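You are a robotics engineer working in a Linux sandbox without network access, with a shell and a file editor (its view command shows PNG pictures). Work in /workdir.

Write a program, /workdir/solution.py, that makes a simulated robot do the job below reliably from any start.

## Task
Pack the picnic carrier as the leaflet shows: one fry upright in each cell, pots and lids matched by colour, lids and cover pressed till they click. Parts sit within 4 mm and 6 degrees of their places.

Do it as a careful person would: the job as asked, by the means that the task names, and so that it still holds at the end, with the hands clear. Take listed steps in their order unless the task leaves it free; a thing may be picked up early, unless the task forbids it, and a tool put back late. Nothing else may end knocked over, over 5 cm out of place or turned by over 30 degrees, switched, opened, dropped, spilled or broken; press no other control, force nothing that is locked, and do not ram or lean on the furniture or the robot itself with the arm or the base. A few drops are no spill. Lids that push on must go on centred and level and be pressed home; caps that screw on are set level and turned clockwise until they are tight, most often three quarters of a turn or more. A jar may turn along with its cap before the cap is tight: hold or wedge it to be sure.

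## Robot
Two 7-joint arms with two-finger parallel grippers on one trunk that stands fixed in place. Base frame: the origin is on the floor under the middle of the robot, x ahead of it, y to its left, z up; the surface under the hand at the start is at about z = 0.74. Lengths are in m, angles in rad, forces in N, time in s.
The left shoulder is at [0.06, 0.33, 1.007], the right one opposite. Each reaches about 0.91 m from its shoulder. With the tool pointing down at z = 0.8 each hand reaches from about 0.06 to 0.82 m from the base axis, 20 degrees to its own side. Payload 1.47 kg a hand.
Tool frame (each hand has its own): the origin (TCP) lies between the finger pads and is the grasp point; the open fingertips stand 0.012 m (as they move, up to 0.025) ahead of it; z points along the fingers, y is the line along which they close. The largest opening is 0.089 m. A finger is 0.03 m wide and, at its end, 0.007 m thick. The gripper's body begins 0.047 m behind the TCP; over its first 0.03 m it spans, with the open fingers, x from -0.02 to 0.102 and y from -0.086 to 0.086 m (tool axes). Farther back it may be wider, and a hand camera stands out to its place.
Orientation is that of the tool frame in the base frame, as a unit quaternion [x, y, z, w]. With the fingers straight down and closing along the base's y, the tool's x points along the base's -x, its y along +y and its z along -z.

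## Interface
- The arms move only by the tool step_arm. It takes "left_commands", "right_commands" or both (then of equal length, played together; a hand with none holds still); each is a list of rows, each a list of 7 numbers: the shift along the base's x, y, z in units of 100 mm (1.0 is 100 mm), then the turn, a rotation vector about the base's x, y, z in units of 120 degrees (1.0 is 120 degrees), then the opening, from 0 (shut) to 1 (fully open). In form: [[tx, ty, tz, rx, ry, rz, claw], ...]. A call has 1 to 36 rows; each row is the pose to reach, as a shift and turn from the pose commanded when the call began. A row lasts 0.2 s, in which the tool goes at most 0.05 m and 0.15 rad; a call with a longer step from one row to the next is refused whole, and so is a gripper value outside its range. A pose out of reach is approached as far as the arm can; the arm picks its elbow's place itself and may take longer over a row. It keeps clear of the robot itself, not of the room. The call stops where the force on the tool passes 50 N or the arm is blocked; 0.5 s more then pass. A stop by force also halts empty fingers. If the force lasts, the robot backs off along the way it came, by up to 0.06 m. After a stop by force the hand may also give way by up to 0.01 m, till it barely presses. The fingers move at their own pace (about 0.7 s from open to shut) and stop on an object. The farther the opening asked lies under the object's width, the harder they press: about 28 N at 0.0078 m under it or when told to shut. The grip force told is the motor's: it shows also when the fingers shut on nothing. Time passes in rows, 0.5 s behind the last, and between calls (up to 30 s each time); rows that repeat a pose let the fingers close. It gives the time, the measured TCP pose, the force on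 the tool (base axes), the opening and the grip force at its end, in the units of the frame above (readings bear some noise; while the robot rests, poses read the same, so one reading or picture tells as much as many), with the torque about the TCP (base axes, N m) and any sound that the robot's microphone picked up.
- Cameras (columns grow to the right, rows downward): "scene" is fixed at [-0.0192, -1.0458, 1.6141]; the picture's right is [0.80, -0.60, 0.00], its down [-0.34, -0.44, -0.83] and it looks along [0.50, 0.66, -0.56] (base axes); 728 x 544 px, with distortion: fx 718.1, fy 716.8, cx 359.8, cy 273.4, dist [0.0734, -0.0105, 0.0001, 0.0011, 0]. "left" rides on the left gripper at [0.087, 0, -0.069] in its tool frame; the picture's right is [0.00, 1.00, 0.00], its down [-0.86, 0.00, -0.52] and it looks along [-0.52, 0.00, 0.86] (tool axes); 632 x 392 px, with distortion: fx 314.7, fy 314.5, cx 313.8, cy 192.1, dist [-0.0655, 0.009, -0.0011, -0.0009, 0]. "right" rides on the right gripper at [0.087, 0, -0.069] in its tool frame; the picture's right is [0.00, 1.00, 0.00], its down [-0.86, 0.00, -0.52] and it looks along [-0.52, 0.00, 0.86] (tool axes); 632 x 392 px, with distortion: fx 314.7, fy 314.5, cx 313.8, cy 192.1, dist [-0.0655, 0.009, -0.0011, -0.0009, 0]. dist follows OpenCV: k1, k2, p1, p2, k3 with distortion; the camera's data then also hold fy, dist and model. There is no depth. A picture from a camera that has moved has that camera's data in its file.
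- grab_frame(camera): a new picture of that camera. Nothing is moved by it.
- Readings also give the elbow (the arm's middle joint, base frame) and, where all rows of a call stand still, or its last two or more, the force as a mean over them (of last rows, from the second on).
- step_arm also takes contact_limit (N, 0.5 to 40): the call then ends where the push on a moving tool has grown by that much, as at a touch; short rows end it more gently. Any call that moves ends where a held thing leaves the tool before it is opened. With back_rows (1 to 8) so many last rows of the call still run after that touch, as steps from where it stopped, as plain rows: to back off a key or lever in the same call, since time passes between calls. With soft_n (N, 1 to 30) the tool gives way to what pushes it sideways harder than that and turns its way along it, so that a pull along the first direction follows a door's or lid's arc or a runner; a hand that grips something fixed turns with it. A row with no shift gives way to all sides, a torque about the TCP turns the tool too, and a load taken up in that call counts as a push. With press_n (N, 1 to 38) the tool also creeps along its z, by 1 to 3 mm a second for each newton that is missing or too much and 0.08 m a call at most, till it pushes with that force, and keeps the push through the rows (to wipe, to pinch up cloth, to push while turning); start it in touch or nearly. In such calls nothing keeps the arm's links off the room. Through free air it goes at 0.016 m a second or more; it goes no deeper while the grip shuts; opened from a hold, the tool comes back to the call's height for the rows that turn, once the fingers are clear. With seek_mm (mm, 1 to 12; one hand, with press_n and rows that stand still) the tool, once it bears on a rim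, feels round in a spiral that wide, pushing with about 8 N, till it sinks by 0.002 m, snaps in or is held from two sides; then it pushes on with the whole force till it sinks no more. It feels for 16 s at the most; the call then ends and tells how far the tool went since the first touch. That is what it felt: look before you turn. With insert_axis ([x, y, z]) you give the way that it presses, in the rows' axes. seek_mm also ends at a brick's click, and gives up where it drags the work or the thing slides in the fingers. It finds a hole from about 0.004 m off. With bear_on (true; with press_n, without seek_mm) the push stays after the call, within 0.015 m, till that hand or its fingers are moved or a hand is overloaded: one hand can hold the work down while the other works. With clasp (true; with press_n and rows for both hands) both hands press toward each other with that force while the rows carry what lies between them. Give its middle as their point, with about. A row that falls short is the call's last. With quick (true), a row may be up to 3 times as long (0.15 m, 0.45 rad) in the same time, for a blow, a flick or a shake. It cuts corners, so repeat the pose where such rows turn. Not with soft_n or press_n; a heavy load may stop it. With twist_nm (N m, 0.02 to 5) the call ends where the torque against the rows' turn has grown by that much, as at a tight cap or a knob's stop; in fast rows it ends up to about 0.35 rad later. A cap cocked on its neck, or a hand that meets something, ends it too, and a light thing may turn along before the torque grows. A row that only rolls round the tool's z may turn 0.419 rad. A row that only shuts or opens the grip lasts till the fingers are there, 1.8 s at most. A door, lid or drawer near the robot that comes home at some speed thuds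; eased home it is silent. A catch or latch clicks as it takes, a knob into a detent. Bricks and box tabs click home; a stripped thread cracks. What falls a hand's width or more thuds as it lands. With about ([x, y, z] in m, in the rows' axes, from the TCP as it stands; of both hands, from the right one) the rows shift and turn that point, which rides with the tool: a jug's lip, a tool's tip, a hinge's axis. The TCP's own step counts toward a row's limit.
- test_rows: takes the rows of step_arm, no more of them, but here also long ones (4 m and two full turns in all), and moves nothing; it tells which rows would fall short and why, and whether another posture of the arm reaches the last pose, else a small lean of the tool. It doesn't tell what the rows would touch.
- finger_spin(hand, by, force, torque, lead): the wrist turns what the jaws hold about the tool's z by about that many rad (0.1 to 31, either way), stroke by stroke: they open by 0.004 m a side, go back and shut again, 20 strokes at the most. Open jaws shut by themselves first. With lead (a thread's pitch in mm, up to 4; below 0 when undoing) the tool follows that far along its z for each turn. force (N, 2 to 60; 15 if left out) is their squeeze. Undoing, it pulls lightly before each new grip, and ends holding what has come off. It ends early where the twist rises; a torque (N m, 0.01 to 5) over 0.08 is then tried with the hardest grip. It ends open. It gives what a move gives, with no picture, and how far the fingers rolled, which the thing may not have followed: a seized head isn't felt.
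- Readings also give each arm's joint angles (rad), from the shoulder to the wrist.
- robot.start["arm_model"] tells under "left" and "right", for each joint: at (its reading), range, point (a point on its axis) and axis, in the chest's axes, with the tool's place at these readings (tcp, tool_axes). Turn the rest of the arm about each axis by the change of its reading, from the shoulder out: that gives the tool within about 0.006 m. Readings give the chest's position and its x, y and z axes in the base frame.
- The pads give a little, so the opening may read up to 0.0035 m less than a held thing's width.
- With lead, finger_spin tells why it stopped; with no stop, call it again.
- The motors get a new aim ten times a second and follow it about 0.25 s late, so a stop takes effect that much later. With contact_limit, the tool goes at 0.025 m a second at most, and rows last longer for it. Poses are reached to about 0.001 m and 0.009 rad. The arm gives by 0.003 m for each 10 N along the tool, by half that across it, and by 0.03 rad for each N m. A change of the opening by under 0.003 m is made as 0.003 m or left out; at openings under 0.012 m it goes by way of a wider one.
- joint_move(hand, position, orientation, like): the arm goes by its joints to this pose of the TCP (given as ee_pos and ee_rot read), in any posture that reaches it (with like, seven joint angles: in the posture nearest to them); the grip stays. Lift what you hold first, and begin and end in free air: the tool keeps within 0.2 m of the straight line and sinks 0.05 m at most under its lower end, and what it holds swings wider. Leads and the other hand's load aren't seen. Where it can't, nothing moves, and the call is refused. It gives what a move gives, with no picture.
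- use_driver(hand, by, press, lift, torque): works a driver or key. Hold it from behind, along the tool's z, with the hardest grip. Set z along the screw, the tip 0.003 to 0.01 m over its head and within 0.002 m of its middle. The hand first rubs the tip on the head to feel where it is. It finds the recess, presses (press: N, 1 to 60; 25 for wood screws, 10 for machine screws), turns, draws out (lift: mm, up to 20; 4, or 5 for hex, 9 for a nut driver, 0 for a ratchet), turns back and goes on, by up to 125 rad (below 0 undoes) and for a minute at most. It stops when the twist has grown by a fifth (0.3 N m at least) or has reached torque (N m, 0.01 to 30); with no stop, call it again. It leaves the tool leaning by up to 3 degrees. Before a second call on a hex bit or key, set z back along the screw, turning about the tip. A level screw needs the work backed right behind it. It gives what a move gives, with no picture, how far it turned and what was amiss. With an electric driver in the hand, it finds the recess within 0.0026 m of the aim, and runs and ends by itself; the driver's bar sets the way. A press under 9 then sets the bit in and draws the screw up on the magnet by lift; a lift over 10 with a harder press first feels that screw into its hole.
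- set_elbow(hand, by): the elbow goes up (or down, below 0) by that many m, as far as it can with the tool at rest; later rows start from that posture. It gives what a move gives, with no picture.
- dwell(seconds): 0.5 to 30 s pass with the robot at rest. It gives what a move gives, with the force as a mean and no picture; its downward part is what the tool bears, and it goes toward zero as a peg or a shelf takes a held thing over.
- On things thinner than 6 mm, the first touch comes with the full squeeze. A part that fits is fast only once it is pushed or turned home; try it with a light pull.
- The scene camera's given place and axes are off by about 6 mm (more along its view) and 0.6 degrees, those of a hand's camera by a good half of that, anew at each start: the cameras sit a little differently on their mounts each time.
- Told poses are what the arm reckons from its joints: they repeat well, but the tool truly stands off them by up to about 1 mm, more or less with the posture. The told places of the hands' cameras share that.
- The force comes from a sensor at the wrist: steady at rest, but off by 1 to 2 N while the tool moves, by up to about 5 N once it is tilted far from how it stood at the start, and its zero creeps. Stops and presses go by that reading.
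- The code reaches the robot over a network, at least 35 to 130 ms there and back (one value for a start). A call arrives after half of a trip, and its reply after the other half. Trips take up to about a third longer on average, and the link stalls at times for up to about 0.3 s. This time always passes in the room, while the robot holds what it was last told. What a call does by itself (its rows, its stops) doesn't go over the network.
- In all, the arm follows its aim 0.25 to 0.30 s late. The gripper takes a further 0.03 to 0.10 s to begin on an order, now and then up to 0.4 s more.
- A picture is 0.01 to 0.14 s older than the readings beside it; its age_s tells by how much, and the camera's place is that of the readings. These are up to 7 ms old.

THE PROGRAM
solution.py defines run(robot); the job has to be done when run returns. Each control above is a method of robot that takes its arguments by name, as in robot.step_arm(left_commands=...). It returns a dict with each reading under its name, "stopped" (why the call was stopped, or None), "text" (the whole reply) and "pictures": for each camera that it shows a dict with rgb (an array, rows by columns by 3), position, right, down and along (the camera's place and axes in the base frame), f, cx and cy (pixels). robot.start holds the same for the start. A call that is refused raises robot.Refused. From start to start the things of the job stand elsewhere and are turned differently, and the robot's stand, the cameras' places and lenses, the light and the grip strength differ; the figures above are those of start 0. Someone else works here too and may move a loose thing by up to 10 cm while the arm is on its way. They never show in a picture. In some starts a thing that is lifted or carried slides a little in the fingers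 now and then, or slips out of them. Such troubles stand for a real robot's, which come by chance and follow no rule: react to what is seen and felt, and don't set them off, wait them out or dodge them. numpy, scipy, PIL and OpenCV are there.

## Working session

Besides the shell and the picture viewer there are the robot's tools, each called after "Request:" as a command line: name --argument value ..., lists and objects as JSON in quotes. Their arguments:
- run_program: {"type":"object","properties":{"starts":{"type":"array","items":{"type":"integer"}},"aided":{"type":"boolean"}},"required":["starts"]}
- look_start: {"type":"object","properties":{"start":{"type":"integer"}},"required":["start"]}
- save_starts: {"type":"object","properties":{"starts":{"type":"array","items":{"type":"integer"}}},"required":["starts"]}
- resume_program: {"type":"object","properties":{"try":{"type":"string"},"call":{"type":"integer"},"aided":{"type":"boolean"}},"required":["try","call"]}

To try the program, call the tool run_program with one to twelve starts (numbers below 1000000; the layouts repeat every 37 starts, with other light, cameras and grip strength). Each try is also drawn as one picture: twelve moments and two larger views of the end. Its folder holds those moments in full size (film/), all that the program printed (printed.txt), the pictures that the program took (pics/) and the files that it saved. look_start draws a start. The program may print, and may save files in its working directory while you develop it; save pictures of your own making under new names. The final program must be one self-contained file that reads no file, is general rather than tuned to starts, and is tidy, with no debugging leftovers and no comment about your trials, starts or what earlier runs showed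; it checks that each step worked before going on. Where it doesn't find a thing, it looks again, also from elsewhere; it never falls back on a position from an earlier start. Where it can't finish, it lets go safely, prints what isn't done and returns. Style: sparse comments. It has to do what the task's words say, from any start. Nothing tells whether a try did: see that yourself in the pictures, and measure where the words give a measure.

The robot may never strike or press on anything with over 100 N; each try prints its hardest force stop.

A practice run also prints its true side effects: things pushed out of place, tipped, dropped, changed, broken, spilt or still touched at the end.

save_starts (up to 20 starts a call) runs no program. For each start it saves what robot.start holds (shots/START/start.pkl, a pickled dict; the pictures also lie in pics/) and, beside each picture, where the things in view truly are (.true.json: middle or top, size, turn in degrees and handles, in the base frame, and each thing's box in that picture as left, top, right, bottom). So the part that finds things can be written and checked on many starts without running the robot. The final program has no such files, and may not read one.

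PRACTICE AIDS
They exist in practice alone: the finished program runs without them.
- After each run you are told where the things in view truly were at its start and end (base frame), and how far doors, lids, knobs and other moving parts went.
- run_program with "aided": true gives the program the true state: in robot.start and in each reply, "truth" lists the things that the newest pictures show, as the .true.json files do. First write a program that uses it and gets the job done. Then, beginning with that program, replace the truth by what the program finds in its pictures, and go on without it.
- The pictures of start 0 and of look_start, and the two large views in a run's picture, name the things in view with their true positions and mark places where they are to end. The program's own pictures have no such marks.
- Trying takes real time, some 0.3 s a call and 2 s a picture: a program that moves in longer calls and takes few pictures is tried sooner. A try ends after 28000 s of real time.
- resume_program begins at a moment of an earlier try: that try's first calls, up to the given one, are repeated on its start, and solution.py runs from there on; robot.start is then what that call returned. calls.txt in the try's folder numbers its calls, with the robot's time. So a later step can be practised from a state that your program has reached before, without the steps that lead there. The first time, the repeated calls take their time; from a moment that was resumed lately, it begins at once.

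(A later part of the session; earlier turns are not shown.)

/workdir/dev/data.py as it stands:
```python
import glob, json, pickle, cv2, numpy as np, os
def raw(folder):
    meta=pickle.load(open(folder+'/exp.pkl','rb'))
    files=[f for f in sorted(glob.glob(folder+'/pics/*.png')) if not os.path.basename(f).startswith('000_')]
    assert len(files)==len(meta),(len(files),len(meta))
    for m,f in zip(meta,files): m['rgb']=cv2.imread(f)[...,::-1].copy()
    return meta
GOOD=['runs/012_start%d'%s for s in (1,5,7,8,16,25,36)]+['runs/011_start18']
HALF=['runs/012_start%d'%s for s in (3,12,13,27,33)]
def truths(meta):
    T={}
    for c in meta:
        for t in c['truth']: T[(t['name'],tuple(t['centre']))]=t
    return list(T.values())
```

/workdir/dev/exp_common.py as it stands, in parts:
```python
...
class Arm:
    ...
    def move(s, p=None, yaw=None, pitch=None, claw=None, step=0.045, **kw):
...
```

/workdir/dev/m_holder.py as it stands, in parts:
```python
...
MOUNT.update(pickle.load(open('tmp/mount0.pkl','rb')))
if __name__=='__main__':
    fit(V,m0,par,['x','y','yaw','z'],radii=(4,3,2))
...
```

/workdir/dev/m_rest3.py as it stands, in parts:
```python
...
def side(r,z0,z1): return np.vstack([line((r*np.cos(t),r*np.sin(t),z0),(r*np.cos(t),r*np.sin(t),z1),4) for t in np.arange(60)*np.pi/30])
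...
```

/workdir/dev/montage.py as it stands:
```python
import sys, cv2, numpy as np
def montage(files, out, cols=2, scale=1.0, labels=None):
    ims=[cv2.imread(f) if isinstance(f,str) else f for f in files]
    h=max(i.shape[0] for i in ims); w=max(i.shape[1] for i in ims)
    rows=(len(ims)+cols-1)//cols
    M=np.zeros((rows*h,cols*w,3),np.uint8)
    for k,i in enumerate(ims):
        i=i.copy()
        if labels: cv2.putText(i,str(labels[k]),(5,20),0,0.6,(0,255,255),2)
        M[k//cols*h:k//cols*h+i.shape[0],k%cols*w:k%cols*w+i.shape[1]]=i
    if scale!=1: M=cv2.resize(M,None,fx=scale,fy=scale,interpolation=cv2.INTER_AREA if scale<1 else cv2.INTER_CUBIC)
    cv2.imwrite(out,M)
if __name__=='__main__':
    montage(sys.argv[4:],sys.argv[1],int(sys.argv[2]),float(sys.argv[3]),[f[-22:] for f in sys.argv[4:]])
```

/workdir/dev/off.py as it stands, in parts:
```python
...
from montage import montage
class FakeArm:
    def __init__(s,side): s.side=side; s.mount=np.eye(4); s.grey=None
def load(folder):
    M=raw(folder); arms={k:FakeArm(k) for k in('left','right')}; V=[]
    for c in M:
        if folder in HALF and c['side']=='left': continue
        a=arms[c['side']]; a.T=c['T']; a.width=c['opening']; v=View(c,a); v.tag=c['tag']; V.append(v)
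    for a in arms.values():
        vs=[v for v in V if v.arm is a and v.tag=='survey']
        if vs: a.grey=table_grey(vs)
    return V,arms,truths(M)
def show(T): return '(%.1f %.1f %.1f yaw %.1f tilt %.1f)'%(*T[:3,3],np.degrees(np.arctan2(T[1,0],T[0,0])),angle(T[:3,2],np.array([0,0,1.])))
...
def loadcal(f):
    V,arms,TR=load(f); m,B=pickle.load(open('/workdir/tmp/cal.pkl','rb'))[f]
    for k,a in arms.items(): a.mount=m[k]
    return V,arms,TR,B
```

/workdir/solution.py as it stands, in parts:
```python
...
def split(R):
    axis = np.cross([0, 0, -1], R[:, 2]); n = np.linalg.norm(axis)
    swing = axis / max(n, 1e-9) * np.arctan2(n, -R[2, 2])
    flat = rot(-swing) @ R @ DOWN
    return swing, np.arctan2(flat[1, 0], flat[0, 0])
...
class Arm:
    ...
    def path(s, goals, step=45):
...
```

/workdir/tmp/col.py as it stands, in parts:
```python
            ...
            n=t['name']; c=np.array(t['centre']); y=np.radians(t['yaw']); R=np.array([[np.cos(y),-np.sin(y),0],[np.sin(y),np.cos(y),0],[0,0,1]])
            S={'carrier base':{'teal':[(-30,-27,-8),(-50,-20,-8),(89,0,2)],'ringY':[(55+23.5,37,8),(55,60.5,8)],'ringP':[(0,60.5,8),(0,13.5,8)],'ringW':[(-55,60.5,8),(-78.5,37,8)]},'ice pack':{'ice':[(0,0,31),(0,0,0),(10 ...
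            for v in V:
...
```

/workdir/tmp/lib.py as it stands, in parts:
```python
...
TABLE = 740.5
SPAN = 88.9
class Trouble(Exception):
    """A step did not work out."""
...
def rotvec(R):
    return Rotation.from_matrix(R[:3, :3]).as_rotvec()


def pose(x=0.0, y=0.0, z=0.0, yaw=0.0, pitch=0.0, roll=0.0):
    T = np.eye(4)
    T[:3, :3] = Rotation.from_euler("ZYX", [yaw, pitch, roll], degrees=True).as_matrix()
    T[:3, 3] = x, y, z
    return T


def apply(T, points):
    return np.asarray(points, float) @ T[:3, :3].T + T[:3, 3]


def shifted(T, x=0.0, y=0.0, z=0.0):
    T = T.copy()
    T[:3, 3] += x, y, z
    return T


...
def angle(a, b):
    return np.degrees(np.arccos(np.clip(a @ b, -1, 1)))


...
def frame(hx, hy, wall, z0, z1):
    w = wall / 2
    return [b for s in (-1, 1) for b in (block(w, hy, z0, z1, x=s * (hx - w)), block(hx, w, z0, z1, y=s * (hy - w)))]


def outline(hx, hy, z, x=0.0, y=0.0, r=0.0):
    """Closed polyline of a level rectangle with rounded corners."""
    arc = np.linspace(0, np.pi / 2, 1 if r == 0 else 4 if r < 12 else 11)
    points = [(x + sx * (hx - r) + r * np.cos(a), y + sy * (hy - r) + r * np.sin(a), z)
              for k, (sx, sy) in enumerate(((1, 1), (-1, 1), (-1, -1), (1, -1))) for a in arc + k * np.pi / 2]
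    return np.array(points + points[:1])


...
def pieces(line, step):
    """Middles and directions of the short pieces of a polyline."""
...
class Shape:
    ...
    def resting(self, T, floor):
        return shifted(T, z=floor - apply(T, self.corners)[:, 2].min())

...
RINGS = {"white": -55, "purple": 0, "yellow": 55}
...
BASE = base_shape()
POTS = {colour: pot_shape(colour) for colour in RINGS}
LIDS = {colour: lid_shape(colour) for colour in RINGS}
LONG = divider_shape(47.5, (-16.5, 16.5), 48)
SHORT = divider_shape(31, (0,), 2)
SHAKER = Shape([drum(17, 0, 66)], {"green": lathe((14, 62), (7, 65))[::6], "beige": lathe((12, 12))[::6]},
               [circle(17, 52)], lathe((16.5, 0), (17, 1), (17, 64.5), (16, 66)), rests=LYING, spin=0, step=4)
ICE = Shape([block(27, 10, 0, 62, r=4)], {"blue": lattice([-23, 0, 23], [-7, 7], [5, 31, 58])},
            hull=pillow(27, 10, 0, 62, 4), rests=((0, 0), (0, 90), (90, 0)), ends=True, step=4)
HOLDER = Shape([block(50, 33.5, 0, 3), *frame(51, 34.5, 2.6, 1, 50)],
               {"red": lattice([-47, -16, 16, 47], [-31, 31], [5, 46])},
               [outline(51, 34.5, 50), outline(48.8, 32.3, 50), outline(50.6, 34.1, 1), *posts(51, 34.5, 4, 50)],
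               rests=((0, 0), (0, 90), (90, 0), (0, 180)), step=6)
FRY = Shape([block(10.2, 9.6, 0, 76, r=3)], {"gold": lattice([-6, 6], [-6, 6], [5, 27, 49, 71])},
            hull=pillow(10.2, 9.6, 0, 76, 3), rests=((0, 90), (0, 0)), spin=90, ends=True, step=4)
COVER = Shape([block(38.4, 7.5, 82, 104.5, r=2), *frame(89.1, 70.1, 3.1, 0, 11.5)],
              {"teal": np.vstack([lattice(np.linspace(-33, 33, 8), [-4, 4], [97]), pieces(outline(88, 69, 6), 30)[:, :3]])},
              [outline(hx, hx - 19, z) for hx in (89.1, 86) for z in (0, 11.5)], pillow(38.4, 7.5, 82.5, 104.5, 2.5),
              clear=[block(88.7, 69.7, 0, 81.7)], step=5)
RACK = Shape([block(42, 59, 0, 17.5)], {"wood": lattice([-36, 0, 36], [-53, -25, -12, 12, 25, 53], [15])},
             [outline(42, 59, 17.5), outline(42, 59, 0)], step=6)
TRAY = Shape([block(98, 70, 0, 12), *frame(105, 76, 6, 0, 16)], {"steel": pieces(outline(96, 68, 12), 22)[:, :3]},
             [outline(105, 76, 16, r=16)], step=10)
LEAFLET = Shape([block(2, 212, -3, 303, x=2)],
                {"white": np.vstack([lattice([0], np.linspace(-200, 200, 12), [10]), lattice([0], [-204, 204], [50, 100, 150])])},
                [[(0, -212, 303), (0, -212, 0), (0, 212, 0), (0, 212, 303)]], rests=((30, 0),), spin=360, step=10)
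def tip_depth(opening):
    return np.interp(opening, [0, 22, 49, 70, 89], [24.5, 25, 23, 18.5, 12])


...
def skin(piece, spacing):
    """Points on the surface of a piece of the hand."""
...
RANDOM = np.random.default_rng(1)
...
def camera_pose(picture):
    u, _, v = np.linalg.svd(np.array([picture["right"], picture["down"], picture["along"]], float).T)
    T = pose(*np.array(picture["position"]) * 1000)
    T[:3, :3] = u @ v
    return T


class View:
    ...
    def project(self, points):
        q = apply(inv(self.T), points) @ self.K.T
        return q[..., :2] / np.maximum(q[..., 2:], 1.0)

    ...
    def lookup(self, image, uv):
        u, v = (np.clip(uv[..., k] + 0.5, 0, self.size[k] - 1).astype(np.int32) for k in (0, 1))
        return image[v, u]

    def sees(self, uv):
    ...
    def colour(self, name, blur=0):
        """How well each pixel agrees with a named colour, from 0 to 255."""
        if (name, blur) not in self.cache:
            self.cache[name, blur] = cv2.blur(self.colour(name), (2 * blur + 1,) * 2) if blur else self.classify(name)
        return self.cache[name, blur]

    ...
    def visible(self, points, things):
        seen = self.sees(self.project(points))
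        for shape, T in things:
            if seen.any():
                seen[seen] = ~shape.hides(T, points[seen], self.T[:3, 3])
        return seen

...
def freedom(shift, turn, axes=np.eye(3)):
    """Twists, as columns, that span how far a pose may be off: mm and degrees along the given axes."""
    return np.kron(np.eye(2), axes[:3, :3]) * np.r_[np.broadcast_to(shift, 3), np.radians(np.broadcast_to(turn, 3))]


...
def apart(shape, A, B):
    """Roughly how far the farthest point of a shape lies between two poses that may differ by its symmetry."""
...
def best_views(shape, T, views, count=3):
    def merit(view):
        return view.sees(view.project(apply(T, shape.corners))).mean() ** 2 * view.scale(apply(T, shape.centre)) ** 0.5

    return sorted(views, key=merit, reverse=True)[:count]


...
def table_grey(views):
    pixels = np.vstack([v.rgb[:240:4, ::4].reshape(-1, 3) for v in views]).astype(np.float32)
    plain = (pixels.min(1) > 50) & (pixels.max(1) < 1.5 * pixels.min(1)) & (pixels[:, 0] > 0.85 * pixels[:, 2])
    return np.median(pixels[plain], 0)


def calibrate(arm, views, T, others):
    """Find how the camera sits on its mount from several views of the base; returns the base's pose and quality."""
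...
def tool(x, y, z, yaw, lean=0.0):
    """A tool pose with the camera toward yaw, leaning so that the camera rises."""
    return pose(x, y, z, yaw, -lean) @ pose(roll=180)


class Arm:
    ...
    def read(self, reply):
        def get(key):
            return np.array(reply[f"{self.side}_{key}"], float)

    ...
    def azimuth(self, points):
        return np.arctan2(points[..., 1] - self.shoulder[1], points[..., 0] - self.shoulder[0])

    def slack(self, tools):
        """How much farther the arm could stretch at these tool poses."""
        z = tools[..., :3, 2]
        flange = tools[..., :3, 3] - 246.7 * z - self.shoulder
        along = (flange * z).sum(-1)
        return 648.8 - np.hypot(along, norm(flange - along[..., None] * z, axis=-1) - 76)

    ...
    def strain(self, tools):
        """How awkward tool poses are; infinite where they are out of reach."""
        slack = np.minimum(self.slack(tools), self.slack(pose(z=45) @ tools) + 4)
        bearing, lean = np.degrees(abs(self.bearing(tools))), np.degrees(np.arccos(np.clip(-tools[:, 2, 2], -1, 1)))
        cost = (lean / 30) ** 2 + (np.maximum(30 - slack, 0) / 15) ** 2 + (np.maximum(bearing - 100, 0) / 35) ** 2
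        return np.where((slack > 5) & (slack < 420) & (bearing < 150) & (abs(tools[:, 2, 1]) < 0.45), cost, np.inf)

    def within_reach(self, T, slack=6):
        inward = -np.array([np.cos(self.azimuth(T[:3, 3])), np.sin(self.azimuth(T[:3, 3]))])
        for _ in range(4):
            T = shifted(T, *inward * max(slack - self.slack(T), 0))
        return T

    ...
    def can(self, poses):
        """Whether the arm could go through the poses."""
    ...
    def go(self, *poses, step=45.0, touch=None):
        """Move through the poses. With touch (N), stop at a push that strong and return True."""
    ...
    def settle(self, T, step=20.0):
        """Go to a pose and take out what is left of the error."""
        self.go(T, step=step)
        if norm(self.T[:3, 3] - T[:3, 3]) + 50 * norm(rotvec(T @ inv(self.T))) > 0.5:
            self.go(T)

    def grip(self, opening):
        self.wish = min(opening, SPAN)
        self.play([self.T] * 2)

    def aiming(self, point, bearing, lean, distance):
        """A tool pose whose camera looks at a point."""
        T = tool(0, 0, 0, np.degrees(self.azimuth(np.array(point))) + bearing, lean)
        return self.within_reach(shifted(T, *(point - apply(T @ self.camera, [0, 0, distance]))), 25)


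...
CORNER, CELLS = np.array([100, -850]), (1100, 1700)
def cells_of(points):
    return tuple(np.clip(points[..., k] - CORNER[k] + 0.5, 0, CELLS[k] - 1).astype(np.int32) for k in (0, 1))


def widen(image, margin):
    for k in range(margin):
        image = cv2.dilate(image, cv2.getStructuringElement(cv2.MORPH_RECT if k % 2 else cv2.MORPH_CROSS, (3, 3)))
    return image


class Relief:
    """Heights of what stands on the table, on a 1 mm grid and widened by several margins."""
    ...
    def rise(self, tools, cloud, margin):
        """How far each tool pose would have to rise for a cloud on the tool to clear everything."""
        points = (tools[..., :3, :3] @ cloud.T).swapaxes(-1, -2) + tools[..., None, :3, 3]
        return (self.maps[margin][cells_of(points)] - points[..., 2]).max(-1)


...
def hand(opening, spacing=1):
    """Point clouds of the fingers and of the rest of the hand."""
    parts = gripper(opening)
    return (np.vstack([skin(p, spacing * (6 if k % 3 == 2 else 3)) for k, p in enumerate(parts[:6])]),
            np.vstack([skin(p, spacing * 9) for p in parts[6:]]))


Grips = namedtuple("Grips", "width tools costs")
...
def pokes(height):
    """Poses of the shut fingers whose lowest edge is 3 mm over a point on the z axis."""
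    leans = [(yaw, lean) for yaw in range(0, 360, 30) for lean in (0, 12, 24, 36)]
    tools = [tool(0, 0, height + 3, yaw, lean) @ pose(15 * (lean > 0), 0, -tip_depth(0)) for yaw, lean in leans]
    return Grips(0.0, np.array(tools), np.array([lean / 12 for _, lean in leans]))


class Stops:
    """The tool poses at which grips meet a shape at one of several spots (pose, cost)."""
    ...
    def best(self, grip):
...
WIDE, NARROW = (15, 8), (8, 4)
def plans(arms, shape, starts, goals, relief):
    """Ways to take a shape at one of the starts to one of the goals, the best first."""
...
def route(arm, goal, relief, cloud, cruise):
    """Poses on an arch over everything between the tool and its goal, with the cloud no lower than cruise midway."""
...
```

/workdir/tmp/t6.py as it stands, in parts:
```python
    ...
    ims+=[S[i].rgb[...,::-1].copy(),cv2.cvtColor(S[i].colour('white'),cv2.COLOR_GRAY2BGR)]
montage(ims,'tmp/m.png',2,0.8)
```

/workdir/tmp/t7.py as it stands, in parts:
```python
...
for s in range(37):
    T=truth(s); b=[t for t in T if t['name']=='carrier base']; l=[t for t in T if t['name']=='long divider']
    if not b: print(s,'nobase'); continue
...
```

```bash
cd /workdir && cat > src/50_scene.py <<'EOF'
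# ---------------------------------------------------------------- the things on the table

WORKSPACE = 300, 1020, -650, 650
FOUND = 0.45


class Thing:
    """A thing whose pose is kept relative to what carries it; seats are its places in its home's frame."""

    def __init__(self, name, shape, home=None, seats=(), entry=26, drops=(0,)):
        self.name, self.shape, self.home, self.seats, self.entry, self.drops = name, shape, home, seats, entry, drops
        self.carrier = self.local = self.seat = self.last = None
        self.clicked = False

    @property
    def T(self):
        return self.local if self.local is None or self.carrier is None else self.carrier.T @ self.local

    def put(self, T, carrier=None):
        self.carrier, self.local = carrier, T if carrier is None else inv(carrier.T) @ T

    def lose(self):
        self.last = apply(self.T, self.shape.centre) if self.T is not None else self.last
        self.carrier = self.local = self.seat = None

    def rides(self, other):
        return self is other or isinstance(self.carrier, Thing) and self.carrier.rides(other)


def around(point, reach):
    return point[0] - reach, point[0] + reach, point[1] - reach, point[1] + reach


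class Scene:
    """Where everything is, as far as the pictures tell."""

    def __init__(self):
        self.base, self.leaflet = Thing("base", BASE), Thing("leaflet", LEAFLET)
        self.tray, self.rack = Thing("tray", TRAY), Thing("rack", RACK)
        self.pots = [Thing(f"{colour} pot", POTS[colour], self.base, [pose(x, 37, 6)]) for colour, x in RINGS.items()]
        self.lids = [Thing(f"{colour} lid", LIDS[colour], pot, [pose(z=36)], 11, [3.5]) for colour, pot in zip(RINGS, self.pots)]
        self.ice = Thing("ice pack", ICE, self.base, [pose(53.5, -3.5, 6)])
        self.shaker = Thing("shaker", SHAKER, self.base, [pose(53.5, -40.5, 6)])
        self.holder = Thing("holder", HOLDER, self.base, [pose(-30, -27.5, 6)])
        self.long = Thing("long divider", LONG, self.holder, [pose(z=3)], 52)
        grooves = [pose(x, 0, 3, 90) for x in (-16.5, 16.5)]
        self.shorts = [Thing("short divider", SHORT, self.holder, grooves, 55, [10, 14, 18]) for _ in grooves]
        cells = [pose(1.02 * x, 1.04 * y, 3) for x in (0, -33, 33) for y in (-16.5, 16.5)]
        self.fries = [Thing("fry", FRY, self.holder, cells, 56, [0, 6, 12, 20]) for _ in cells]
        self.cover = Thing("cover", COVER, self.base, [pose(z=16)], 18, [2])
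        self.parts = [*self.pots, *self.lids, self.ice, self.shaker, self.holder, self.long, *self.shorts, *self.fries, self.cover]
        self.things = [self.base, self.leaflet, self.tray, self.rack, *self.parts]
        self.floor = TABLE
        self.bare = self.clutter = np.zeros(CELLS, bool)

    def others(self, thing=None):
        return [(t.shape, t.T) for t in self.things if t.T is not None and t is not thing]

    def relief(self, without=None):
        things = [(t.shape, t.T) for t in self.things if t.T is not None and not (without and t.rides(without))]
        return Relief(things, np.float32(self.floor) + np.float32(100) * self.clutter)

    def find(self, thing, views, area, rests=None, floor=0.0, loose=False):
        stances = [thing.shape.resting(rest, self.floor + floor) for rest in rests or thing.shape.rests[:1]]
        others = [(t.shape, t.T) for t in self.things if t.T is not None and not t.rides(thing)]
        T, q = search(thing.shape, views, others, area, stances, loose)
        if q > (0.55 if thing is self.base else 0.38 if thing is self.cover else FOUND):
            thing.put(T)
            return True
        return False

    def find_all(self, views):
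        """Look for everything that has no pose yet; returns what is still missing."""
        for thing in (self.leaflet, self.cover, self.tray, self.holder, self.rack, self.ice, self.shaker, *self.pots, *self.lids):
            if thing.T is None:
                self.find(thing, views, WORKSPACE)
        for fry in self.fries:
            if fry.T is None and self.tray.T is not None and self.find(fry, views, around(self.tray.T[:3, 3], 115), floor=12.5):
                fry.put(fry.T, self.tray)
        if self.long.T is None and self.rack.T is not None:
            def support(T):
                at = T @ pose(0, 40, 6)
                return fit(LONG, at, best_views(LONG, at, views), self.others(), freedom((0.3, 2, 1), (0, 0, 1), at))[1]

            self.rack.put(max((self.rack.T @ twin for twin in RACK.twins), key=support))
            for divider, y in zip((self.long, *self.shorts), (40, 0, -40)):
                divider.put(self.rack.T @ pose(0, y, 6), self.rack)
        return [thing for thing in self.things if thing.T is None]

    def chart(self, views):
        """Map the bare table top, and what stands on it without being part of the job."""
        xs, ys = (CORNER[k] + np.arange(2, CELLS[k], 4) for k in (0, 1))
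        grid = np.stack(np.meshgrid(xs, ys, self.floor, indexing="ij"), -1)[:, :, 0]
        plain = np.any([(v.lookup(v.colour("table", 1), uv) > 128) & v.sees(uv) for v in views for uv in [v.project(grid)]], 0)
        known = widen(Relief(self.others(), np.float32(0)).maps[12][2::4, 2::4], 5) > 0
        _, labels = cv2.connectedComponents(cv2.morphologyEx((plain | known).astype(np.uint8), cv2.MORPH_CLOSE, np.ones((3, 3))))
        bare = labels == labels[tuple(i // 4 for i in cells_of(self.base.T[:3, 3]))]
        top = np.zeros(bare.shape, np.uint8)
        cv2.fillConvexPoly(top, cv2.convexHull(np.argwhere(bare & plain)[:, ::-1].astype(np.int32)), 1)
        clutter = cv2.morphologyEx(top * ~bare, cv2.MORPH_OPEN, np.ones((7, 7)))
        front = xs[(bare & plain & (abs(ys - self.base.T[1, 3]) < 300)).mean(1) > 0.15].min()
        bare &= (top > 0) & (xs > front)[:, None]
        self.bare, self.clutter = (np.kron(m, np.ones((4, 4), np.uint8)) > 0 for m in (bare, clutter))

    def refit(self, thing, views, shift=4.0, turn=4.0):
        """Adjust a thing's pose to the pictures; returns whether they show it there."""
        T, shape = thing.T, thing.shape
        if thing.carrier is self.rack:
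            spread = freedom((2, 1.5, 1), (3, 0, 2), T)
        elif abs(T[2, :3]).max() < 0.99 and shape.spin or 0.15 < abs(T[2, 2]) < 0.99:
            spread = freedom(shift, 2 * turn)
        else:
            spread = freedom((shift, shift, 1.2), (0.3, 0.3, turn))
        if thing.carrier is None and abs(apply(T, shape.corners)[:, 2].min() - self.floor) < 4:
            T = shape.resting(T, self.floor)
        T, q = fit(shape, T, views, self.others(thing), spread)
        if q > 0.8 * FOUND:
            thing.put(T, thing.carrier)
        return q > 0.8 * FOUND

    def shown(self, thing, views):
        """The largest share of a thing's outline that one of the pictures should show."""
        points = apply(thing.T, thing.shape.corners[thing.shape.corners[:, 2] > 2])
        return max(view.visible(points, self.others(thing)).mean() for view in views)

    def follow(self, thing, views):
        """Refit a thing, or find where it has been moved to; returns whether either worked."""
        if self.refit(thing, views, *((6, 4) if thing.carrier is None else (3, 3))):
            return True
        if thing.seat is not None:
            return False
        low, level = apply(thing.T, thing.shape.corners)[:, 2].min(), self.stance(thing)
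        area = around(apply(thing.T, thing.shape.centre), 125)
        return self.find(thing, views, area, [level]) or low > self.floor + 4 and self.find(thing, views, area, [level], low - self.floor)

    @staticmethod
    def stance(thing):
        return max(thing.shape.rests, key=lambda rest: rest[2, :3] @ thing.T[2, :3] if thing.shape.spin else rest[2, 2] * thing.T[2, 2])

    def update(self, views, point, reach=230):
        """Bring the things that stand on the table near a point up to date."""
        for thing in self.things:
            if thing.carrier is None and thing.T is not None and thing is not self.leaflet:
                if norm(apply(thing.T, thing.shape.centre)[:2] - point[:2]) < reach and self.shown(thing, views) > 0.7:
                    self.follow(thing, views)

    def spots(self, thing):
        """Where a thing may be let go in its home: (seat, height over it, cost)."""
        taken = [other.seat for other in self.parts if other is not thing and other.seats is thing.seats]
        return [(k, drop, 0.12 * (drop - thing.drops[0]) + 0.8 * (k > 1))
                for k in range(len(thing.seats)) if k not in taken for drop in thing.drops]

    def parking(self, thing):
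        """Poses on the bare table in which a thing can be gripped anew."""
        relief = self.relief(thing)
        free = self.bare & (relief.maps[0] < self.floor + 1)
        room = cv2.distanceTransform(free.astype(np.uint8), cv2.DIST_L2, 5)[::10, ::10] - norm(thing.shape.half[:2])
        xs, ys = np.meshgrid(*(CORNER[k] + np.arange(0, CELLS[k], 10) for k in (0, 1)), indexing="ij")
        poses = []
        for x, y in (thing.T[:2, 3], (500, 0)):
            merit = np.minimum(room, 70) - 0.15 * np.hypot(xs - x, ys - y) - 1e3 * (room < 14)
            i = np.unravel_index(merit.argmax(), merit.shape)
            for rest in thing.shape.rests if merit[i] > -500 else ():
                for yaw in range(0, 360, 45) if thing.shape.spin or abs(rest[2, 2]) < 0.5 else [0]:
                    T = thing.shape.resting(pose(yaw=yaw) @ rest, self.floor)
                    poses.append(shifted(T, *(np.array([xs[i], ys[i]]) - apply(T, thing.shape.centre)[:2])))
        return poses


EOF
cat > src/60_job.py <<'EOF'
# ---------------------------------------------------------------- the job

def cloud_of(arm):
    """Points on the hand and on what it holds, in the tool frame."""
    cloud = [*hand(round(arm.width), 2), hand(round(arm.wish if not arm.load else arm.width), 2)[0]]
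    if arm.load:
        low, high = arm.load.shape.centre - arm.load.shape.half, arm.load.shape.centre + arm.load.shape.half
        cloud.append(apply(arm.load.local, skin([(low[0], high[0], low[1], high[1], z) for z in (low[2], high[2])], 9)))
    return np.vstack(cloud)


class Job(Scene):
    def __init__(self, robot):
        super().__init__()
        self.arms = [Arm(robot, "left"), Arm(robot, "right")]
        self.active = None

    # moving

    def use(self, arm):
        if self.active not in (None, arm):
            self.park(self.active)
        self.active, self.floor = arm, arm.floor

    def park(self, arm):
        self.travel(arm, tool(330, 400 * arm.sign, 1060, 0))
        self.active = None

    def clear_of(self, arm, T):
        """The pose T, raised until the hand and its load are clear of everything."""
        relief = self.relief(arm.load)
        for _ in range(2):
            T = arm.within_reach(shifted(T, z=max(relief.rise(T, cloud_of(arm), 12) + 12, 0)), 4)
        return T

    def travel(self, arm, goal):
        """Rise clear of everything and move over it to a clear pose at or above the goal."""
        start = self.clear_of(arm, arm.T)
        if start[2, 3] > arm.T[2, 3] + 2:
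            arm.go(arm.within_reach(shifted(arm.T, z=min(40, start[2, 3] - arm.T[2, 3])), 2), start, step=25)
        cruise = self.floor + (20 if arm.load else 115)
        arm.go(*route(arm, self.clear_of(arm, goal), self.relief(arm.load), cloud_of(arm), cruise), step=30 if arm.load else 45)

    def descend(self, arm, T, touch, slow=8):
        """Go down to T until something is touched; returns how far short of T the tool stopped."""
        def above(height):
            return shifted(T, z=height)

        height = arm.T[2, 3] - T[2, 3]
        if norm(arm.T[:2, 3] - T[:2, 3]) + 50 * norm(rotvec(T @ inv(arm.T))) > 0.4:
            arm.settle(arm.within_reach(above(height), 1))
        ways = [([arm.within_reach(above(h), 1) for h in np.linspace(height, slow, 4)[1:]], 5)] if height > slow + 3 else []
        for way, step in ways + [([T], 2)] * (slow > 0):
            if arm.go(*way, step=step, touch=touch):
                break
        return arm.T[2, 3] - T[2, 3]

    # looking

    def sweep_table(self, shift=0):
        views = []
        for arm in self.arms:
            if self.active:
                self.park(self.active)
            for x, y in (540, 380), (720, 350), (720, 40), (540, 70):
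                T = tool(0, 0, 0, 0, 31)
                point = np.array([x - shift, (y + 2 * shift) * arm.sign, TABLE])
                arm.go(arm.within_reach(shifted(T, *(point - apply(T @ arm.camera, [0, 0, 410])))))
                views.append(arm.look())
            arm.grey = table_grey(views[-4:]) if arm.grey is None else arm.grey
            arm.go(tool(330, 400 * arm.sign, 1060, 0))
        return views

    def survey(self):
        for arm in self.arms[::-1]:
            arm.go(shifted(arm.T, z=max(1050 - arm.T[2, 3], 0)), tool(330, 400 * arm.sign, 1060, 0))
        views = self.sweep_table()
        if not self.find(self.base, views, WORKSPACE):
            views += self.sweep_table(50)
            if not self.find(self.base, views, WORKSPACE):
                raise Trouble("the base is not to be seen")
        self.find(self.leaflet, views, WORKSPACE)
        self.clutter = np.zeros(CELLS, bool)
        for arm in self.arms:
            self.use(arm)
            close = []
            for bearing, lean in (110, 0), (0, 15), (-80, 0), (-145, 0):
                self.travel(arm, arm.aiming(apply(self.base.T, BASE.centre), arm.sign * bearing, lean, 280))
                close.append(arm.look())
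            T, _ = calibrate(arm, close, self.base.T, [])
            self.base.put(T)
            arm.floor = T[2, 3]
        for view in views:
            view.cache.clear()
        self.floor = np.mean([arm.floor for arm in self.arms])
        if self.find_all(views):
            views += self.sweep_table(50)
            for thing in self.find_all(views):
                thing.last = self.base.T[:3, 3]
        self.chart(views)

    def circle(self, point, distance=260):
        """Pictures of a point from three sides."""
        arm = self.active if self.active and self.active.load else min(self.arms, key=lambda a: norm(point - a.shoulder))
        self.use(arm)
        views = []
        for bearing, lean in (-100, 0), (0, 5), (100, 0):
            self.travel(arm, arm.aiming(np.r_[point[:2], self.floor + 20], bearing, lean, distance))
            views.append(arm.look())
        return views

    def recover(self, thing):
        """Find a thing that is not where it was thought to be."""
        rests = thing.shape.rests
        for wide in False, True:
            views = self.sweep_table() if wide else self.circle(thing.last, 300)
            self.update(views, thing.last)
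            area = WORKSPACE if wide else around(thing.last, 190)
            if self.find(thing, views, area, rests):
                return
            for floor in 8, 25, 50:
                if self.find(thing, views, around(thing.last, 130), rests, floor, loose=True):
                    return
        raise Trouble(f"the {thing.name} is not to be seen")

    def check_home(self, thing, view):
        """Refit what a thing is to go into."""
        if not self.follow(self.base, [view]):
            views = self.circle(self.base.T[:3, 3], 330)
            if not self.follow(self.base, views):
                raise Trouble("the base is not to be seen")
        elif thing.home is not self.base:
            self.refit(thing.home, [view], 1.5, 1.5)

    def check_grip(self, arm, view):
        """Refit the held thing in the fingers."""
        thing, tried = arm.load, []
        for shift, turn in (3, 5), (12, 22):
            spread = freedom((shift, 0.5, shift), (0.6, turn, 0.6), arm.T)
            tried.append(fit(thing.shape, thing.T, [view], self.others(thing), spread))
            if tried[0][1] > 0.6:
                break
        T, q = tried[0] if tried[0][1] > tried[-1][1] - 0.06 else tried[-1]
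        if q > 0.3:
            thing.put(T, arm)

    # handling

    def starts(self, thing):
        """Poses in which a thing can be gripped; a divider in its rack gives way by tilting."""
        if thing.carrier is not self.rack:
            return [(thing.T, 0.0)]
        return [(thing.T @ pose(z=44, roll=tilt) @ pose(z=-44), 3 * (tilt != 0) + (tilt / 5) ** 2) for tilt in range(-24, 25, 4)]

    def goals(self, thing):
        return [(thing.home.T @ thing.seats[k] @ pose(z=drop), cost) for k, drop, cost in self.spots(thing)]

    def choose(self, thing):
        """The best way to move a thing, and the pose to park it in if it cannot go home in one move."""
        relief, starts, goals = self.relief(thing), self.starts(thing), self.goals(thing)
        direct = plans(self.arms, thing.shape, starts, goals, relief)
        if direct:
            return direct, None
        options = []
        for T in self.parking(thing):
            there = plans(self.arms, thing.shape, starts, [(T, 0)], relief)
            if there and apart(thing.shape, T, thing.T) > 15:
                onward = plans(self.arms, thing.shape, [(T, 0)], goals, relief)
                tilt = angle(T[:3, 2], goals[0][0][:3, 2])
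                options.append((there[0].cost + (onward[0].cost if onward else 100 + tilt + 20 * RANDOM.random()), there, T))
        if not options:
            raise Trouble(f"no grip on the {thing.name}")
        return min(options, key=lambda option: option[0])[1:]

    def vantage(self, thing, T):
        """A pose behind a grip from which the camera sees the thing."""
        ahead = apply(inv(T) @ thing.T, thing.shape.centre)[2]
        return T @ pose(z=ahead - 55 - 1.1 * thing.shape.radius)

    def take(self, thing, choose):
        """Look at a thing and grip it by the plan that choose gives."""
        seen_from = None
        for _ in range(5):
            options, parked = choose(thing)
            plan = next((p for p in options[:6] if p.arm.can([self.vantage(thing, p.pick.tool), p.pick.tool])), options[0])
            arm, vantage = plan.arm, self.vantage(thing, plan.pick.tool)
            if seen_from is not None and arm is self.active and norm(vantage[:3, 3] - seen_from[:3, 3]) < 45:
                break
            self.use(arm)
            arm.wish, views = plan.pick.opening, []
            if thing.shape in (LONG, SHORT):
                aside = min((vantage @ pose(y=y) for y in (-75, 75)), key=lambda T: norm(T[:3, 3] - arm.shoulder))
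                self.travel(arm, aside)
                views.append(arm.look())
            self.travel(arm, vantage)
            views.append(arm.look())
            seen_from, before = vantage, thing.T
            self.update(views, arm.T[:3, 3])
            if not self.follow(thing, views):
                thing.lose()
                raise Trouble(f"the {thing.name} is not where it was")
            if apart(thing.shape, before, thing.T) > 12:
                seen_from = None
        arm.wish = plan.pick.opening
        self.travel(arm, plan.pick.tool)
        if self.descend(arm, plan.pick.tool, 5) > 2:
            raise Trouble(f"something is in the way of the {thing.name}")
        arm.grip(0)
        if not max(0.45 * plan.width, plan.width - 4) < arm.width < plan.width + 4:
            arm.grip(plan.pick.opening)
            raise Trouble(f"the grip on the {thing.name} missed")
        leaving = plan.pick.pose[:3, 2] if thing.carrier is self.rack else np.array([0, 0, 1])
        thing.put(arm.T @ inv(plan.pick.tool) @ plan.pick.pose, arm)
        arm.load, arm.hold, thing.seat, thing.clicked = thing, arm.width, None, False
        return arm, leaving, parked

    def placing(self, arm, goals, gaps=NARROW):
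        """How to bring the held thing to one of the goals with the grip as it is."""
        thing = arm.load
        grips = Grips(arm.width, inv(thing.local)[None], None)
        return Stops(arm, thing.shape, grips, goals, self.relief(thing), gaps).best(0)

    def release(self, arm, opening, T, carrier=None):
        thing, arm.load = arm.load, None
        arm.grip(opening)
        thing.put(T, carrier)

    def set_down(self, arm, T):
        """Stand the held thing on the table in the pose T."""
        stop = self.placing(arm, [(T, 0)])
        if stop.tool is None:
            stop = self.placing(arm, [(T, 0) for T in self.parking(arm.load)])
        if stop.tool is None:
            raise Trouble(f"no place to put the {arm.load.name} down")
        self.travel(arm, stop.tool)
        self.descend(arm, shifted(stop.tool, z=-6), 3, 14)
        self.release(arm, stop.opening, stop.pose)

    def insert(self, arm):
        """Bring the held thing home; returns whether it went in."""
        thing = arm.load
        spots, nudges = self.spots(thing), [(0, 0), (0, 0), (1.3, 0), (-1.3, 0), (0, 1.3), (0, -1.3)]
        stop = self.placing(arm, self.goals(thing))
        for _ in range(4):
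            if stop.tool is None:
                return False
            self.travel(arm, stop.tool)
            view = arm.look()
            self.check_grip(arm, view)
            self.check_home(thing, view)
            stop = self.placing(arm, self.goals(thing))
            if stop.tool is not None and norm(stop.tool[:2, 3] - arm.T[:2, 3]) + 100 * norm(rotvec(stop.tool @ inv(arm.T))) < 14:
                break
        else:
            return False
        seat, drop, _ = spots[stop.spot]
        goal = inv(thing.home.T) @ stop.pose

        def target(x=0, y=0):
            return thing.home.T @ shifted(goal, x, y) @ inv(thing.local)

        for nudge in nudges:
            hover = shifted(target(), z=thing.entry - drop)
            if arm.T[2, 3] > hover[2, 3] + 4:
                self.descend(arm, hover, 5, 0)
            view = arm.look()
            self.check_grip(arm, view)
            self.check_home(thing, view)
            if norm(target()[:2, 3] - arm.T[:2, 3]) > 8:
                return self.insert(arm)
            short = self.descend(arm, shifted(target(*nudge), z=-2.5), 4) - 2.5
            thing.clicked |= bool(arm.sounds)
            if short + drop < (25 if thing.shape in (FRY, SHORT) else drop + 2.5):
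                self.release(arm, stop.opening, thing.home.T @ shifted(goal, z=-drop), thing.home)
                thing.seat = seat
                return True
            arm.go(arm.within_reach(shifted(arm.T, z=max(thing.entry - drop - short, 6)), 1), step=15)
        return False

    def press(self, thing, force):
        """Press on the middle of a thing's top; returns how high that stood when first touched."""
        height = thing.shape.centre[2] + thing.shape.half[2]
        grips, relief, stops = pokes(height), self.relief(thing), []
        for arm in self.arms:
            options = Stops(arm, thing.shape, grips, [(thing.T, 0)], relief, [0])
            stops += [(options.best(g), grips.costs[g] + 6 * (arm is not self.active), arm)
                      for g in np.argsort(options.bounds + grips.costs)[:6]]
        stop, _, arm = min(stops, key=lambda s: s[0].cost + s[1])
        if stop.tool is None:
            raise Trouble(f"the {thing.name} cannot be reached")
        self.use(arm)
        self.travel(arm, shifted(stop.tool, z=thing.drops[-1] + 15))
        arm.grip(0)
        proud = self.descend(arm, shifted(stop.tool, z=-18), force, 24) - 15
        thing.clicked |= bool(arm.sounds)
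        arm.go(arm.within_reach(shifted(stop.tool, z=12), 1), step=10)
        return proud

    def inspect(self, thing):
        """Whether a picture shows a thing at its seat."""
        arm = self.active
        self.travel(arm, self.vantage(thing, arm.T))
        view = arm.look()
        self.check_home(thing, view)
        return self.refit(thing, [view], 2, 2)

    def pack(self, thing):
        for _ in range(7):
            try:
                if thing.T is None:
                    self.recover(thing)
                if thing.seat is None:
                    arm, leaving, parked = self.take(thing, self.choose)
                    arm.go(shifted(arm.T, *14 * leaving), step=10)
                    if parked is not None or not self.insert(arm):
                        self.set_down(arm, self.parking(thing)[0] if parked is None else parked)
                        continue
                if thing.shape is SHORT:
                    self.press(thing, 10)
                elif thing in (*self.lids, self.cover):
                    for force in 22, 32:
                        self.press(thing, force)
                        if thing.clicked:
                            break
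                self.inspect(thing)
                return True
            except Trouble as trouble:
                print(trouble)
                self.let_go()
        return False

    def let_go(self):
        for arm in self.arms:
            thing = arm.load
            if thing and arm.width < 0.45 * arm.hold:
                arm.load = None
                thing.lose()
            elif thing:
                self.descend(arm, shifted(arm.T, z=-200), 3, 0)
                self.release(arm, arm.width + 10, thing.T)
                self.travel(arm, arm.T)
                thing.lose()

    def draw_near(self):
        """Slide the carrier by its holder toward the arm that serves the rack, if it stands at the end of its reach."""
        arm = min(self.arms, key=lambda a: norm(self.long.T[:3, 3] - a.shoulder))
        centre = self.holder.T[:3, 3]
        if arm.slack(tool(*centre[:2], self.floor + 140, 0)) > 12:
            return
        relief, rim = self.relief(self.base), apply(self.base.T, pieces(outline(91, 72, 0), 6)[:, :3])
        free = self.bare & (relief.maps[12] < self.floor + 1)
        shifts = [length * np.array([np.cos(a), np.sin(a), 0]) for length in range(20, 260, 10)
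                  for a in arm.azimuth(centre) + np.pi + np.radians(np.arange(-75, 76, 15))]
        crowded = (~free[cells_of(rim)]).sum()
        shifts = [s for s in shifts if max((~free[cells_of(rim + s * k)]).sum() for k in np.linspace(0.1, 1, 14)) <= crowded]
        if not shifts:
            return
        shift = max(shifts, key=lambda s: min(arm.slack(tool(*(centre + s)[:2], self.floor + 140, 0)), 45) - 0.1 * norm(s))

        def choose(holder):
            options = plans(self.arms, HOLDER, [(holder.T, 0)], [(holder.T, 0)], self.relief(holder))
            options = [p for p in options if np.isfinite(p.arm.strain(shifted(p.pick.tool, *shift)[None])[0])]
            if not options:
                raise Trouble("no grip on the holder")
            return options, None

        seat = self.holder.local
        arm = self.take(self.holder, choose)[0]
        arm.load, self.holder.seat = None, 0
        self.holder.carrier, self.holder.local = self.base, seat
        start = arm.T
        arm.go(shifted(start, *shift), step=5, touch=18)
        self.base.put(shifted(self.base.T, *(arm.T - start)[:3, 3]))
        arm.grip(arm.width + 10)
        self.inspect(self.holder)

    def work(self):
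        self.survey()
        for thing in (*self.pots, *self.lids, self.ice, self.shaker, self.holder):
            self.pack(thing)
        self.draw_near()
        for thing in (self.long, *self.shorts):
            self.pack(thing)
        for fry in sorted(self.fries, key=lambda f: 0 if f.T is None else f.T[0, 3]):
            self.pack(fry)
        self.pack(self.cover)
        self.park(self.active)


def run(robot):
    Job(robot).work()
EOF
cat > dev/hooks.py <<'EOF'


# ================================================================ DEV HOOKS
import time as _time, pickle as _pickle, traceback as _tb, sys as _sys
_LOG = open('log.txt', 'w'); _META = []; _N = [0]; _T0 = _time.time(); _TRUTH = [None]; _JOB = [None]
def _log(*a): print('[%d %.0fs]' % (_N[0], _time.time() - _T0), *a, file=_LOG, flush=True)
def _show(T): return 'None' if T is None else '(%.1f %.1f %.1f yaw %.1f tilt %.1f)' % (*T[:3, 3], np.degrees(np.arctan2(T[1, 0], T[0, 0])), min(angle(T[:3, 2], np.array([0, 0, 1.])), 999))
def _name(shape): return next((k for k, v in globals().items() if v is shape), None) or shape.colour + ('pot' if shape in POTS.values() else 'lid')
def _lean(arm, T): return 'lean %.0f bear %.0f slack %.0f' % (angle(T[:3, 2], np.array([0, 0, -1.])), np.degrees(arm.bearing(T)), arm.slack(T))
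class _Robot:
    def __init__(s, r): s.r = r; s.start = r.start; s.Refused = r.Refused
    def __getattr__(s, k):
        def f(**kw):
            _N[0] += 1
            out = getattr(s.r, k)(**kw)
            if out.get('truth'): _TRUTH[0] = out['truth']
            if k == 'test_rows' and 'short' in out['text']: _log('  test:', out['text'][:200])
            if k == 'step_arm':
                d = 'left' if 'left_commands' in kw else 'right'
                if out['stopped'] or 'heard' in out['text'] or 'short' in out['text'] or VERBOSE:
                    _log('    step', d, len(kw[d + '_commands']), (np.array(out[d + '_ee_pos']) * 1000).round(1), 'F', out[d + '_wrist_force'], 'w', out[d + '_opening'], out[d + '_gripper_force'], 'q', np.round(out[d + '_joint angles'], 1), (out['stopped'] or '')[:70], [l[:110] for l in out['text'].split('\n') if l.startswith('heard') or 'short' in l])
            return out
        return f
VERBOSE = False
_look = Arm.look
def look(s):
    v = _look(s); v.n = _N[0]
    _META.append(dict(n=v.n, side=s.side, told=v.told, tool=v.tool, K=v.K, opening=v.opening, mount=s.mount, grey=s.grey, truth=_TRUTH[0], q=s.joints, things=[(t.name, _name(t.shape), t.T) for t in _JOB[0].things]))
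    return v
Arm.look = look
_FITS = []
_fit = fit
def fit(shape, T, views, others, spread):
    U, q = _fit(shape, T, views, others, spread)
    who = _sys._getframe(1).f_code.co_name
    if who in ('check_grip',) or who == 'refit' and _sys._getframe(2).f_code.co_name != 'search' and _sys._getframe(1).f_locals.get('self') is not None:
        d = inv(views[-1].tool)[:3, :3] @ (apply(U, shape.centre) - apply(T, shape.centre)) if who == 'check_grip' else apply(U, shape.centre) - apply(T, shape.centre)
        e = ''
        if _TRUTH[0]:
            c = min((np.array(t['centre']) * 1000 - apply(U, shape.centre) for t in _TRUTH[0] if 'centre' in t), key=norm, default=None)
            if c is not None and norm(c) < 15: e = 'err ' + str((-c).round(1))
        r = np.degrees(rotvec(U @ inv(T))); r = views[-1].tool[:3, :3].T @ r if who == 'check_grip' else r
        _log('   ', who, _name(shape), 'q %.2f' % q, 'd', d.round(1), 'r', r.round(1), e)
        _FITS.append(dict(who=who, shape=_name(shape), T=T, U=U, q=q, views=[v.n for v in views], others=[(_name(s), t) for s, t in others], spread=spread))
    return U, q
_search = search
def search(shape, views, others, area, stances, loose=False):
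    T, q = _search(shape, views, others, area, stances, loose)
    _log('   search', _name(shape), len(views), len(stances), 'q %.2f' % q, _show(T))
    if T is not None: _FITS.append(dict(who='search', shape=_name(shape), T=T, U=T, q=q, views=[v.n for v in best_views(shape, T, views)], others=[(_name(s), t) for s, t in others], spread=None))
    return T, q
def _wrap(cls, name, before=None, after=None):
    f = getattr(cls, name)
    def g(s, *a, **k):
        if before: _log(before(s, *a, **k))
        t = _time.time()
        out = f(s, *a, **k)
        if after: _log(after(s, out, *a, **k), '%.1fs' % (_time.time() - t))
        return out
    setattr(cls, name, g)
def _plan(p): return '%s cost %.1f w %.0f pick[%.1f %s open %.0f] place[%.1f %s open %.0f spot %d]' % (p.arm.side, p.cost, p.width, p.pick.cost, _lean(p.arm, p.pick.tool), p.pick.opening, p.place.cost, _lean(p.arm, p.place.tool), p.place.opening, p.place.spot)
_wrap(Job, 'pack', lambda s, t: 'PACK ' + t.name + ' ' + _show(t.T), lambda s, o, t: 'PACKED %s %s' % (t.name, o))
_wrap(Job, 'choose', None, lambda s, o, t: '  plan ' + _plan(o[0][0]) + (' PARK ' + _show(o[1]) if o[1] is not None else ''))
_wrap(Job, 'take', None, lambda s, o, *a: '  took w %.1f q %s' % (o[0].width, o[0].joints.round(1)))
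_wrap(Job, 'placing', None, lambda s, o, a, *r: '   placing ' + ('NONE' if o.tool is None else '%.1f %s spot %d' % (o.cost, _lean(a, o.tool), o.spot)))
_wrap(Job, 'descend', None, lambda s, o, a, *r: '   descend short %.1f %s' % (o, a.sounds))
_wrap(Job, 'press', None, lambda s, o, t, f: '  press %d proud %.1f clicked %s' % (f, o, t.clicked))
_wrap(Job, 'inspect', None, lambda s, o, t: '  inspect %s local %s' % (o, _show(t.local)))
_wrap(Job, 'recover', lambda s, t: 'RECOVER ' + t.name)
_wrap(Job, 'let_go', lambda s: 'TROUBLE ' + str(_sys.exc_info()[1]))
_wrap(Job, 'draw_near', None, lambda s, o: 'DRAWN base ' + _show(s.base.T))
_wrap(Job, 'survey', None, lambda s, o: 'SURVEY floors %s base %s missing %s' % ([round(a.floor, 1) for a in s.arms], _show(s.base.T), [t.name for t in s.things if t.T is None]))
_init = Job.__init__
def init(s, robot): _init(s, robot); _JOB[0] = s
Job.__init__ = init
_run = run
def run(robot):
    try: _run(_Robot(robot))
    except Exception: _log(_tb.format_exc()); print(_tb.format_exc()[-600:])
    j = _JOB[0]
    cv2.imwrite('chart.png', (j.bare * 100 + j.clutter * 255 + (j.relief().maps[0] > j.floor + 1) * ~j.clutter * 80).astype(np.uint8)[::-2, ::-2])
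    _pickle.dump(dict(meta=_META, fits=_FITS, mounts={a.side: a.mount for a in j.arms}, grey={a.side: a.grey for a in j.arms}), open('dev.pkl', 'wb'))
    _log('END')
EOF
cat > dev/build.py <<'EOF'
import glob,sys
src=''.join(open(f).read() for f in sorted(glob.glob('/workdir/src/*.py'))).rstrip()+'\n'
open('/workdir/tmp/lib.py','w').write(src)
if __name__=='__main__':
    open('/workdir/solution.py','w').write(src+(open('/workdir/dev/hooks.py').read()+''.join('\n'+a.replace('\\n','\n') for a in sys.argv[2:])+'\n' if sys.argv[1:2]==['dev'] else ''))
EOF
python - <<'EOF'
p='/workdir/dev/off.py'; s=open(p).read()
s=s.replace("a.T=c['T']; a.width","a.T=c['T']; a.camera=inv(c['T'])@camera_pose(c); a.width")
s=s.replace("class FakeArm:\n    def __init__(s,side): s.side=side; s.mount=np.eye(4); s.grey=None","class FakeArm(Arm):\n    def __init__(s,side):\n        s.side=side; s.mount=np.eye(4); s.grey=None; s.sign=1 if side=='left' else -1; s.shoulder=np.array([60.,330*s.sign,1007]); s.T=tool(330,400*s.sign,1060,0); s.floor=TABLE; s.load=None; s.width=s.wish=SPAN; s.joints=np.zeros(7)")
open(p,'w').write(s)
EOF
cat > tmp/t8.py <<'EOF'
import sys; sys.path.insert(0,'dev')
from off import *
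def lean(arm, T): return 'lean %.0f bear %.0f slack %.0f' % (angle(T[:3, 2], np.array([0, 0, -1.])), np.degrees(arm.bearing(T)), arm.slack(T))
ims=[]
for i in map(int,sys.argv[1:]):
    f=GOOD[i]
    V,arms,TR,B=loadcal(f); S=[v for v in V if v.tag=='survey']
    j=Job.__new__(Job); Scene.__init__(j); j.arms=list(arms.values()); j.active=None
    for a in j.arms: a.T=tool(330,400*a.sign,1060,0)
    j.base.put(B['left']); t=time.time()
    print(f,[t.name for t in j.find_all(S)],'%.1fs'%(time.time()-t),show(j.long.T),[x['centre'] for x in TR if x['name']=='long divider'][:1]); j.chart(S)
    ims.append(cv2.cvtColor((j.bare * 100 + j.clutter * 255 + (j.relief().maps[0] > j.floor + 1) * ~j.clutter * 80).astype(np.uint8)[::-3, ::-3],cv2.COLOR_GRAY2BGR))
    for th in (*j.pots,*j.lids,j.ice,j.shaker,j.holder,j.long,*j.shorts,*sorted(j.fries,key=lambda f:f.T[0,3]),j.cover):
        t=time.time()
        r=plans(j.arms,th.shape,j.starts(th),j.goals(th),j.relief(th)); t=time.time()-t
        if r:
            p=r[0]; G=inv(p.pick.pose)@p.pick.tool; tip=apply(G,[0,0,tip_depth(p.width)])
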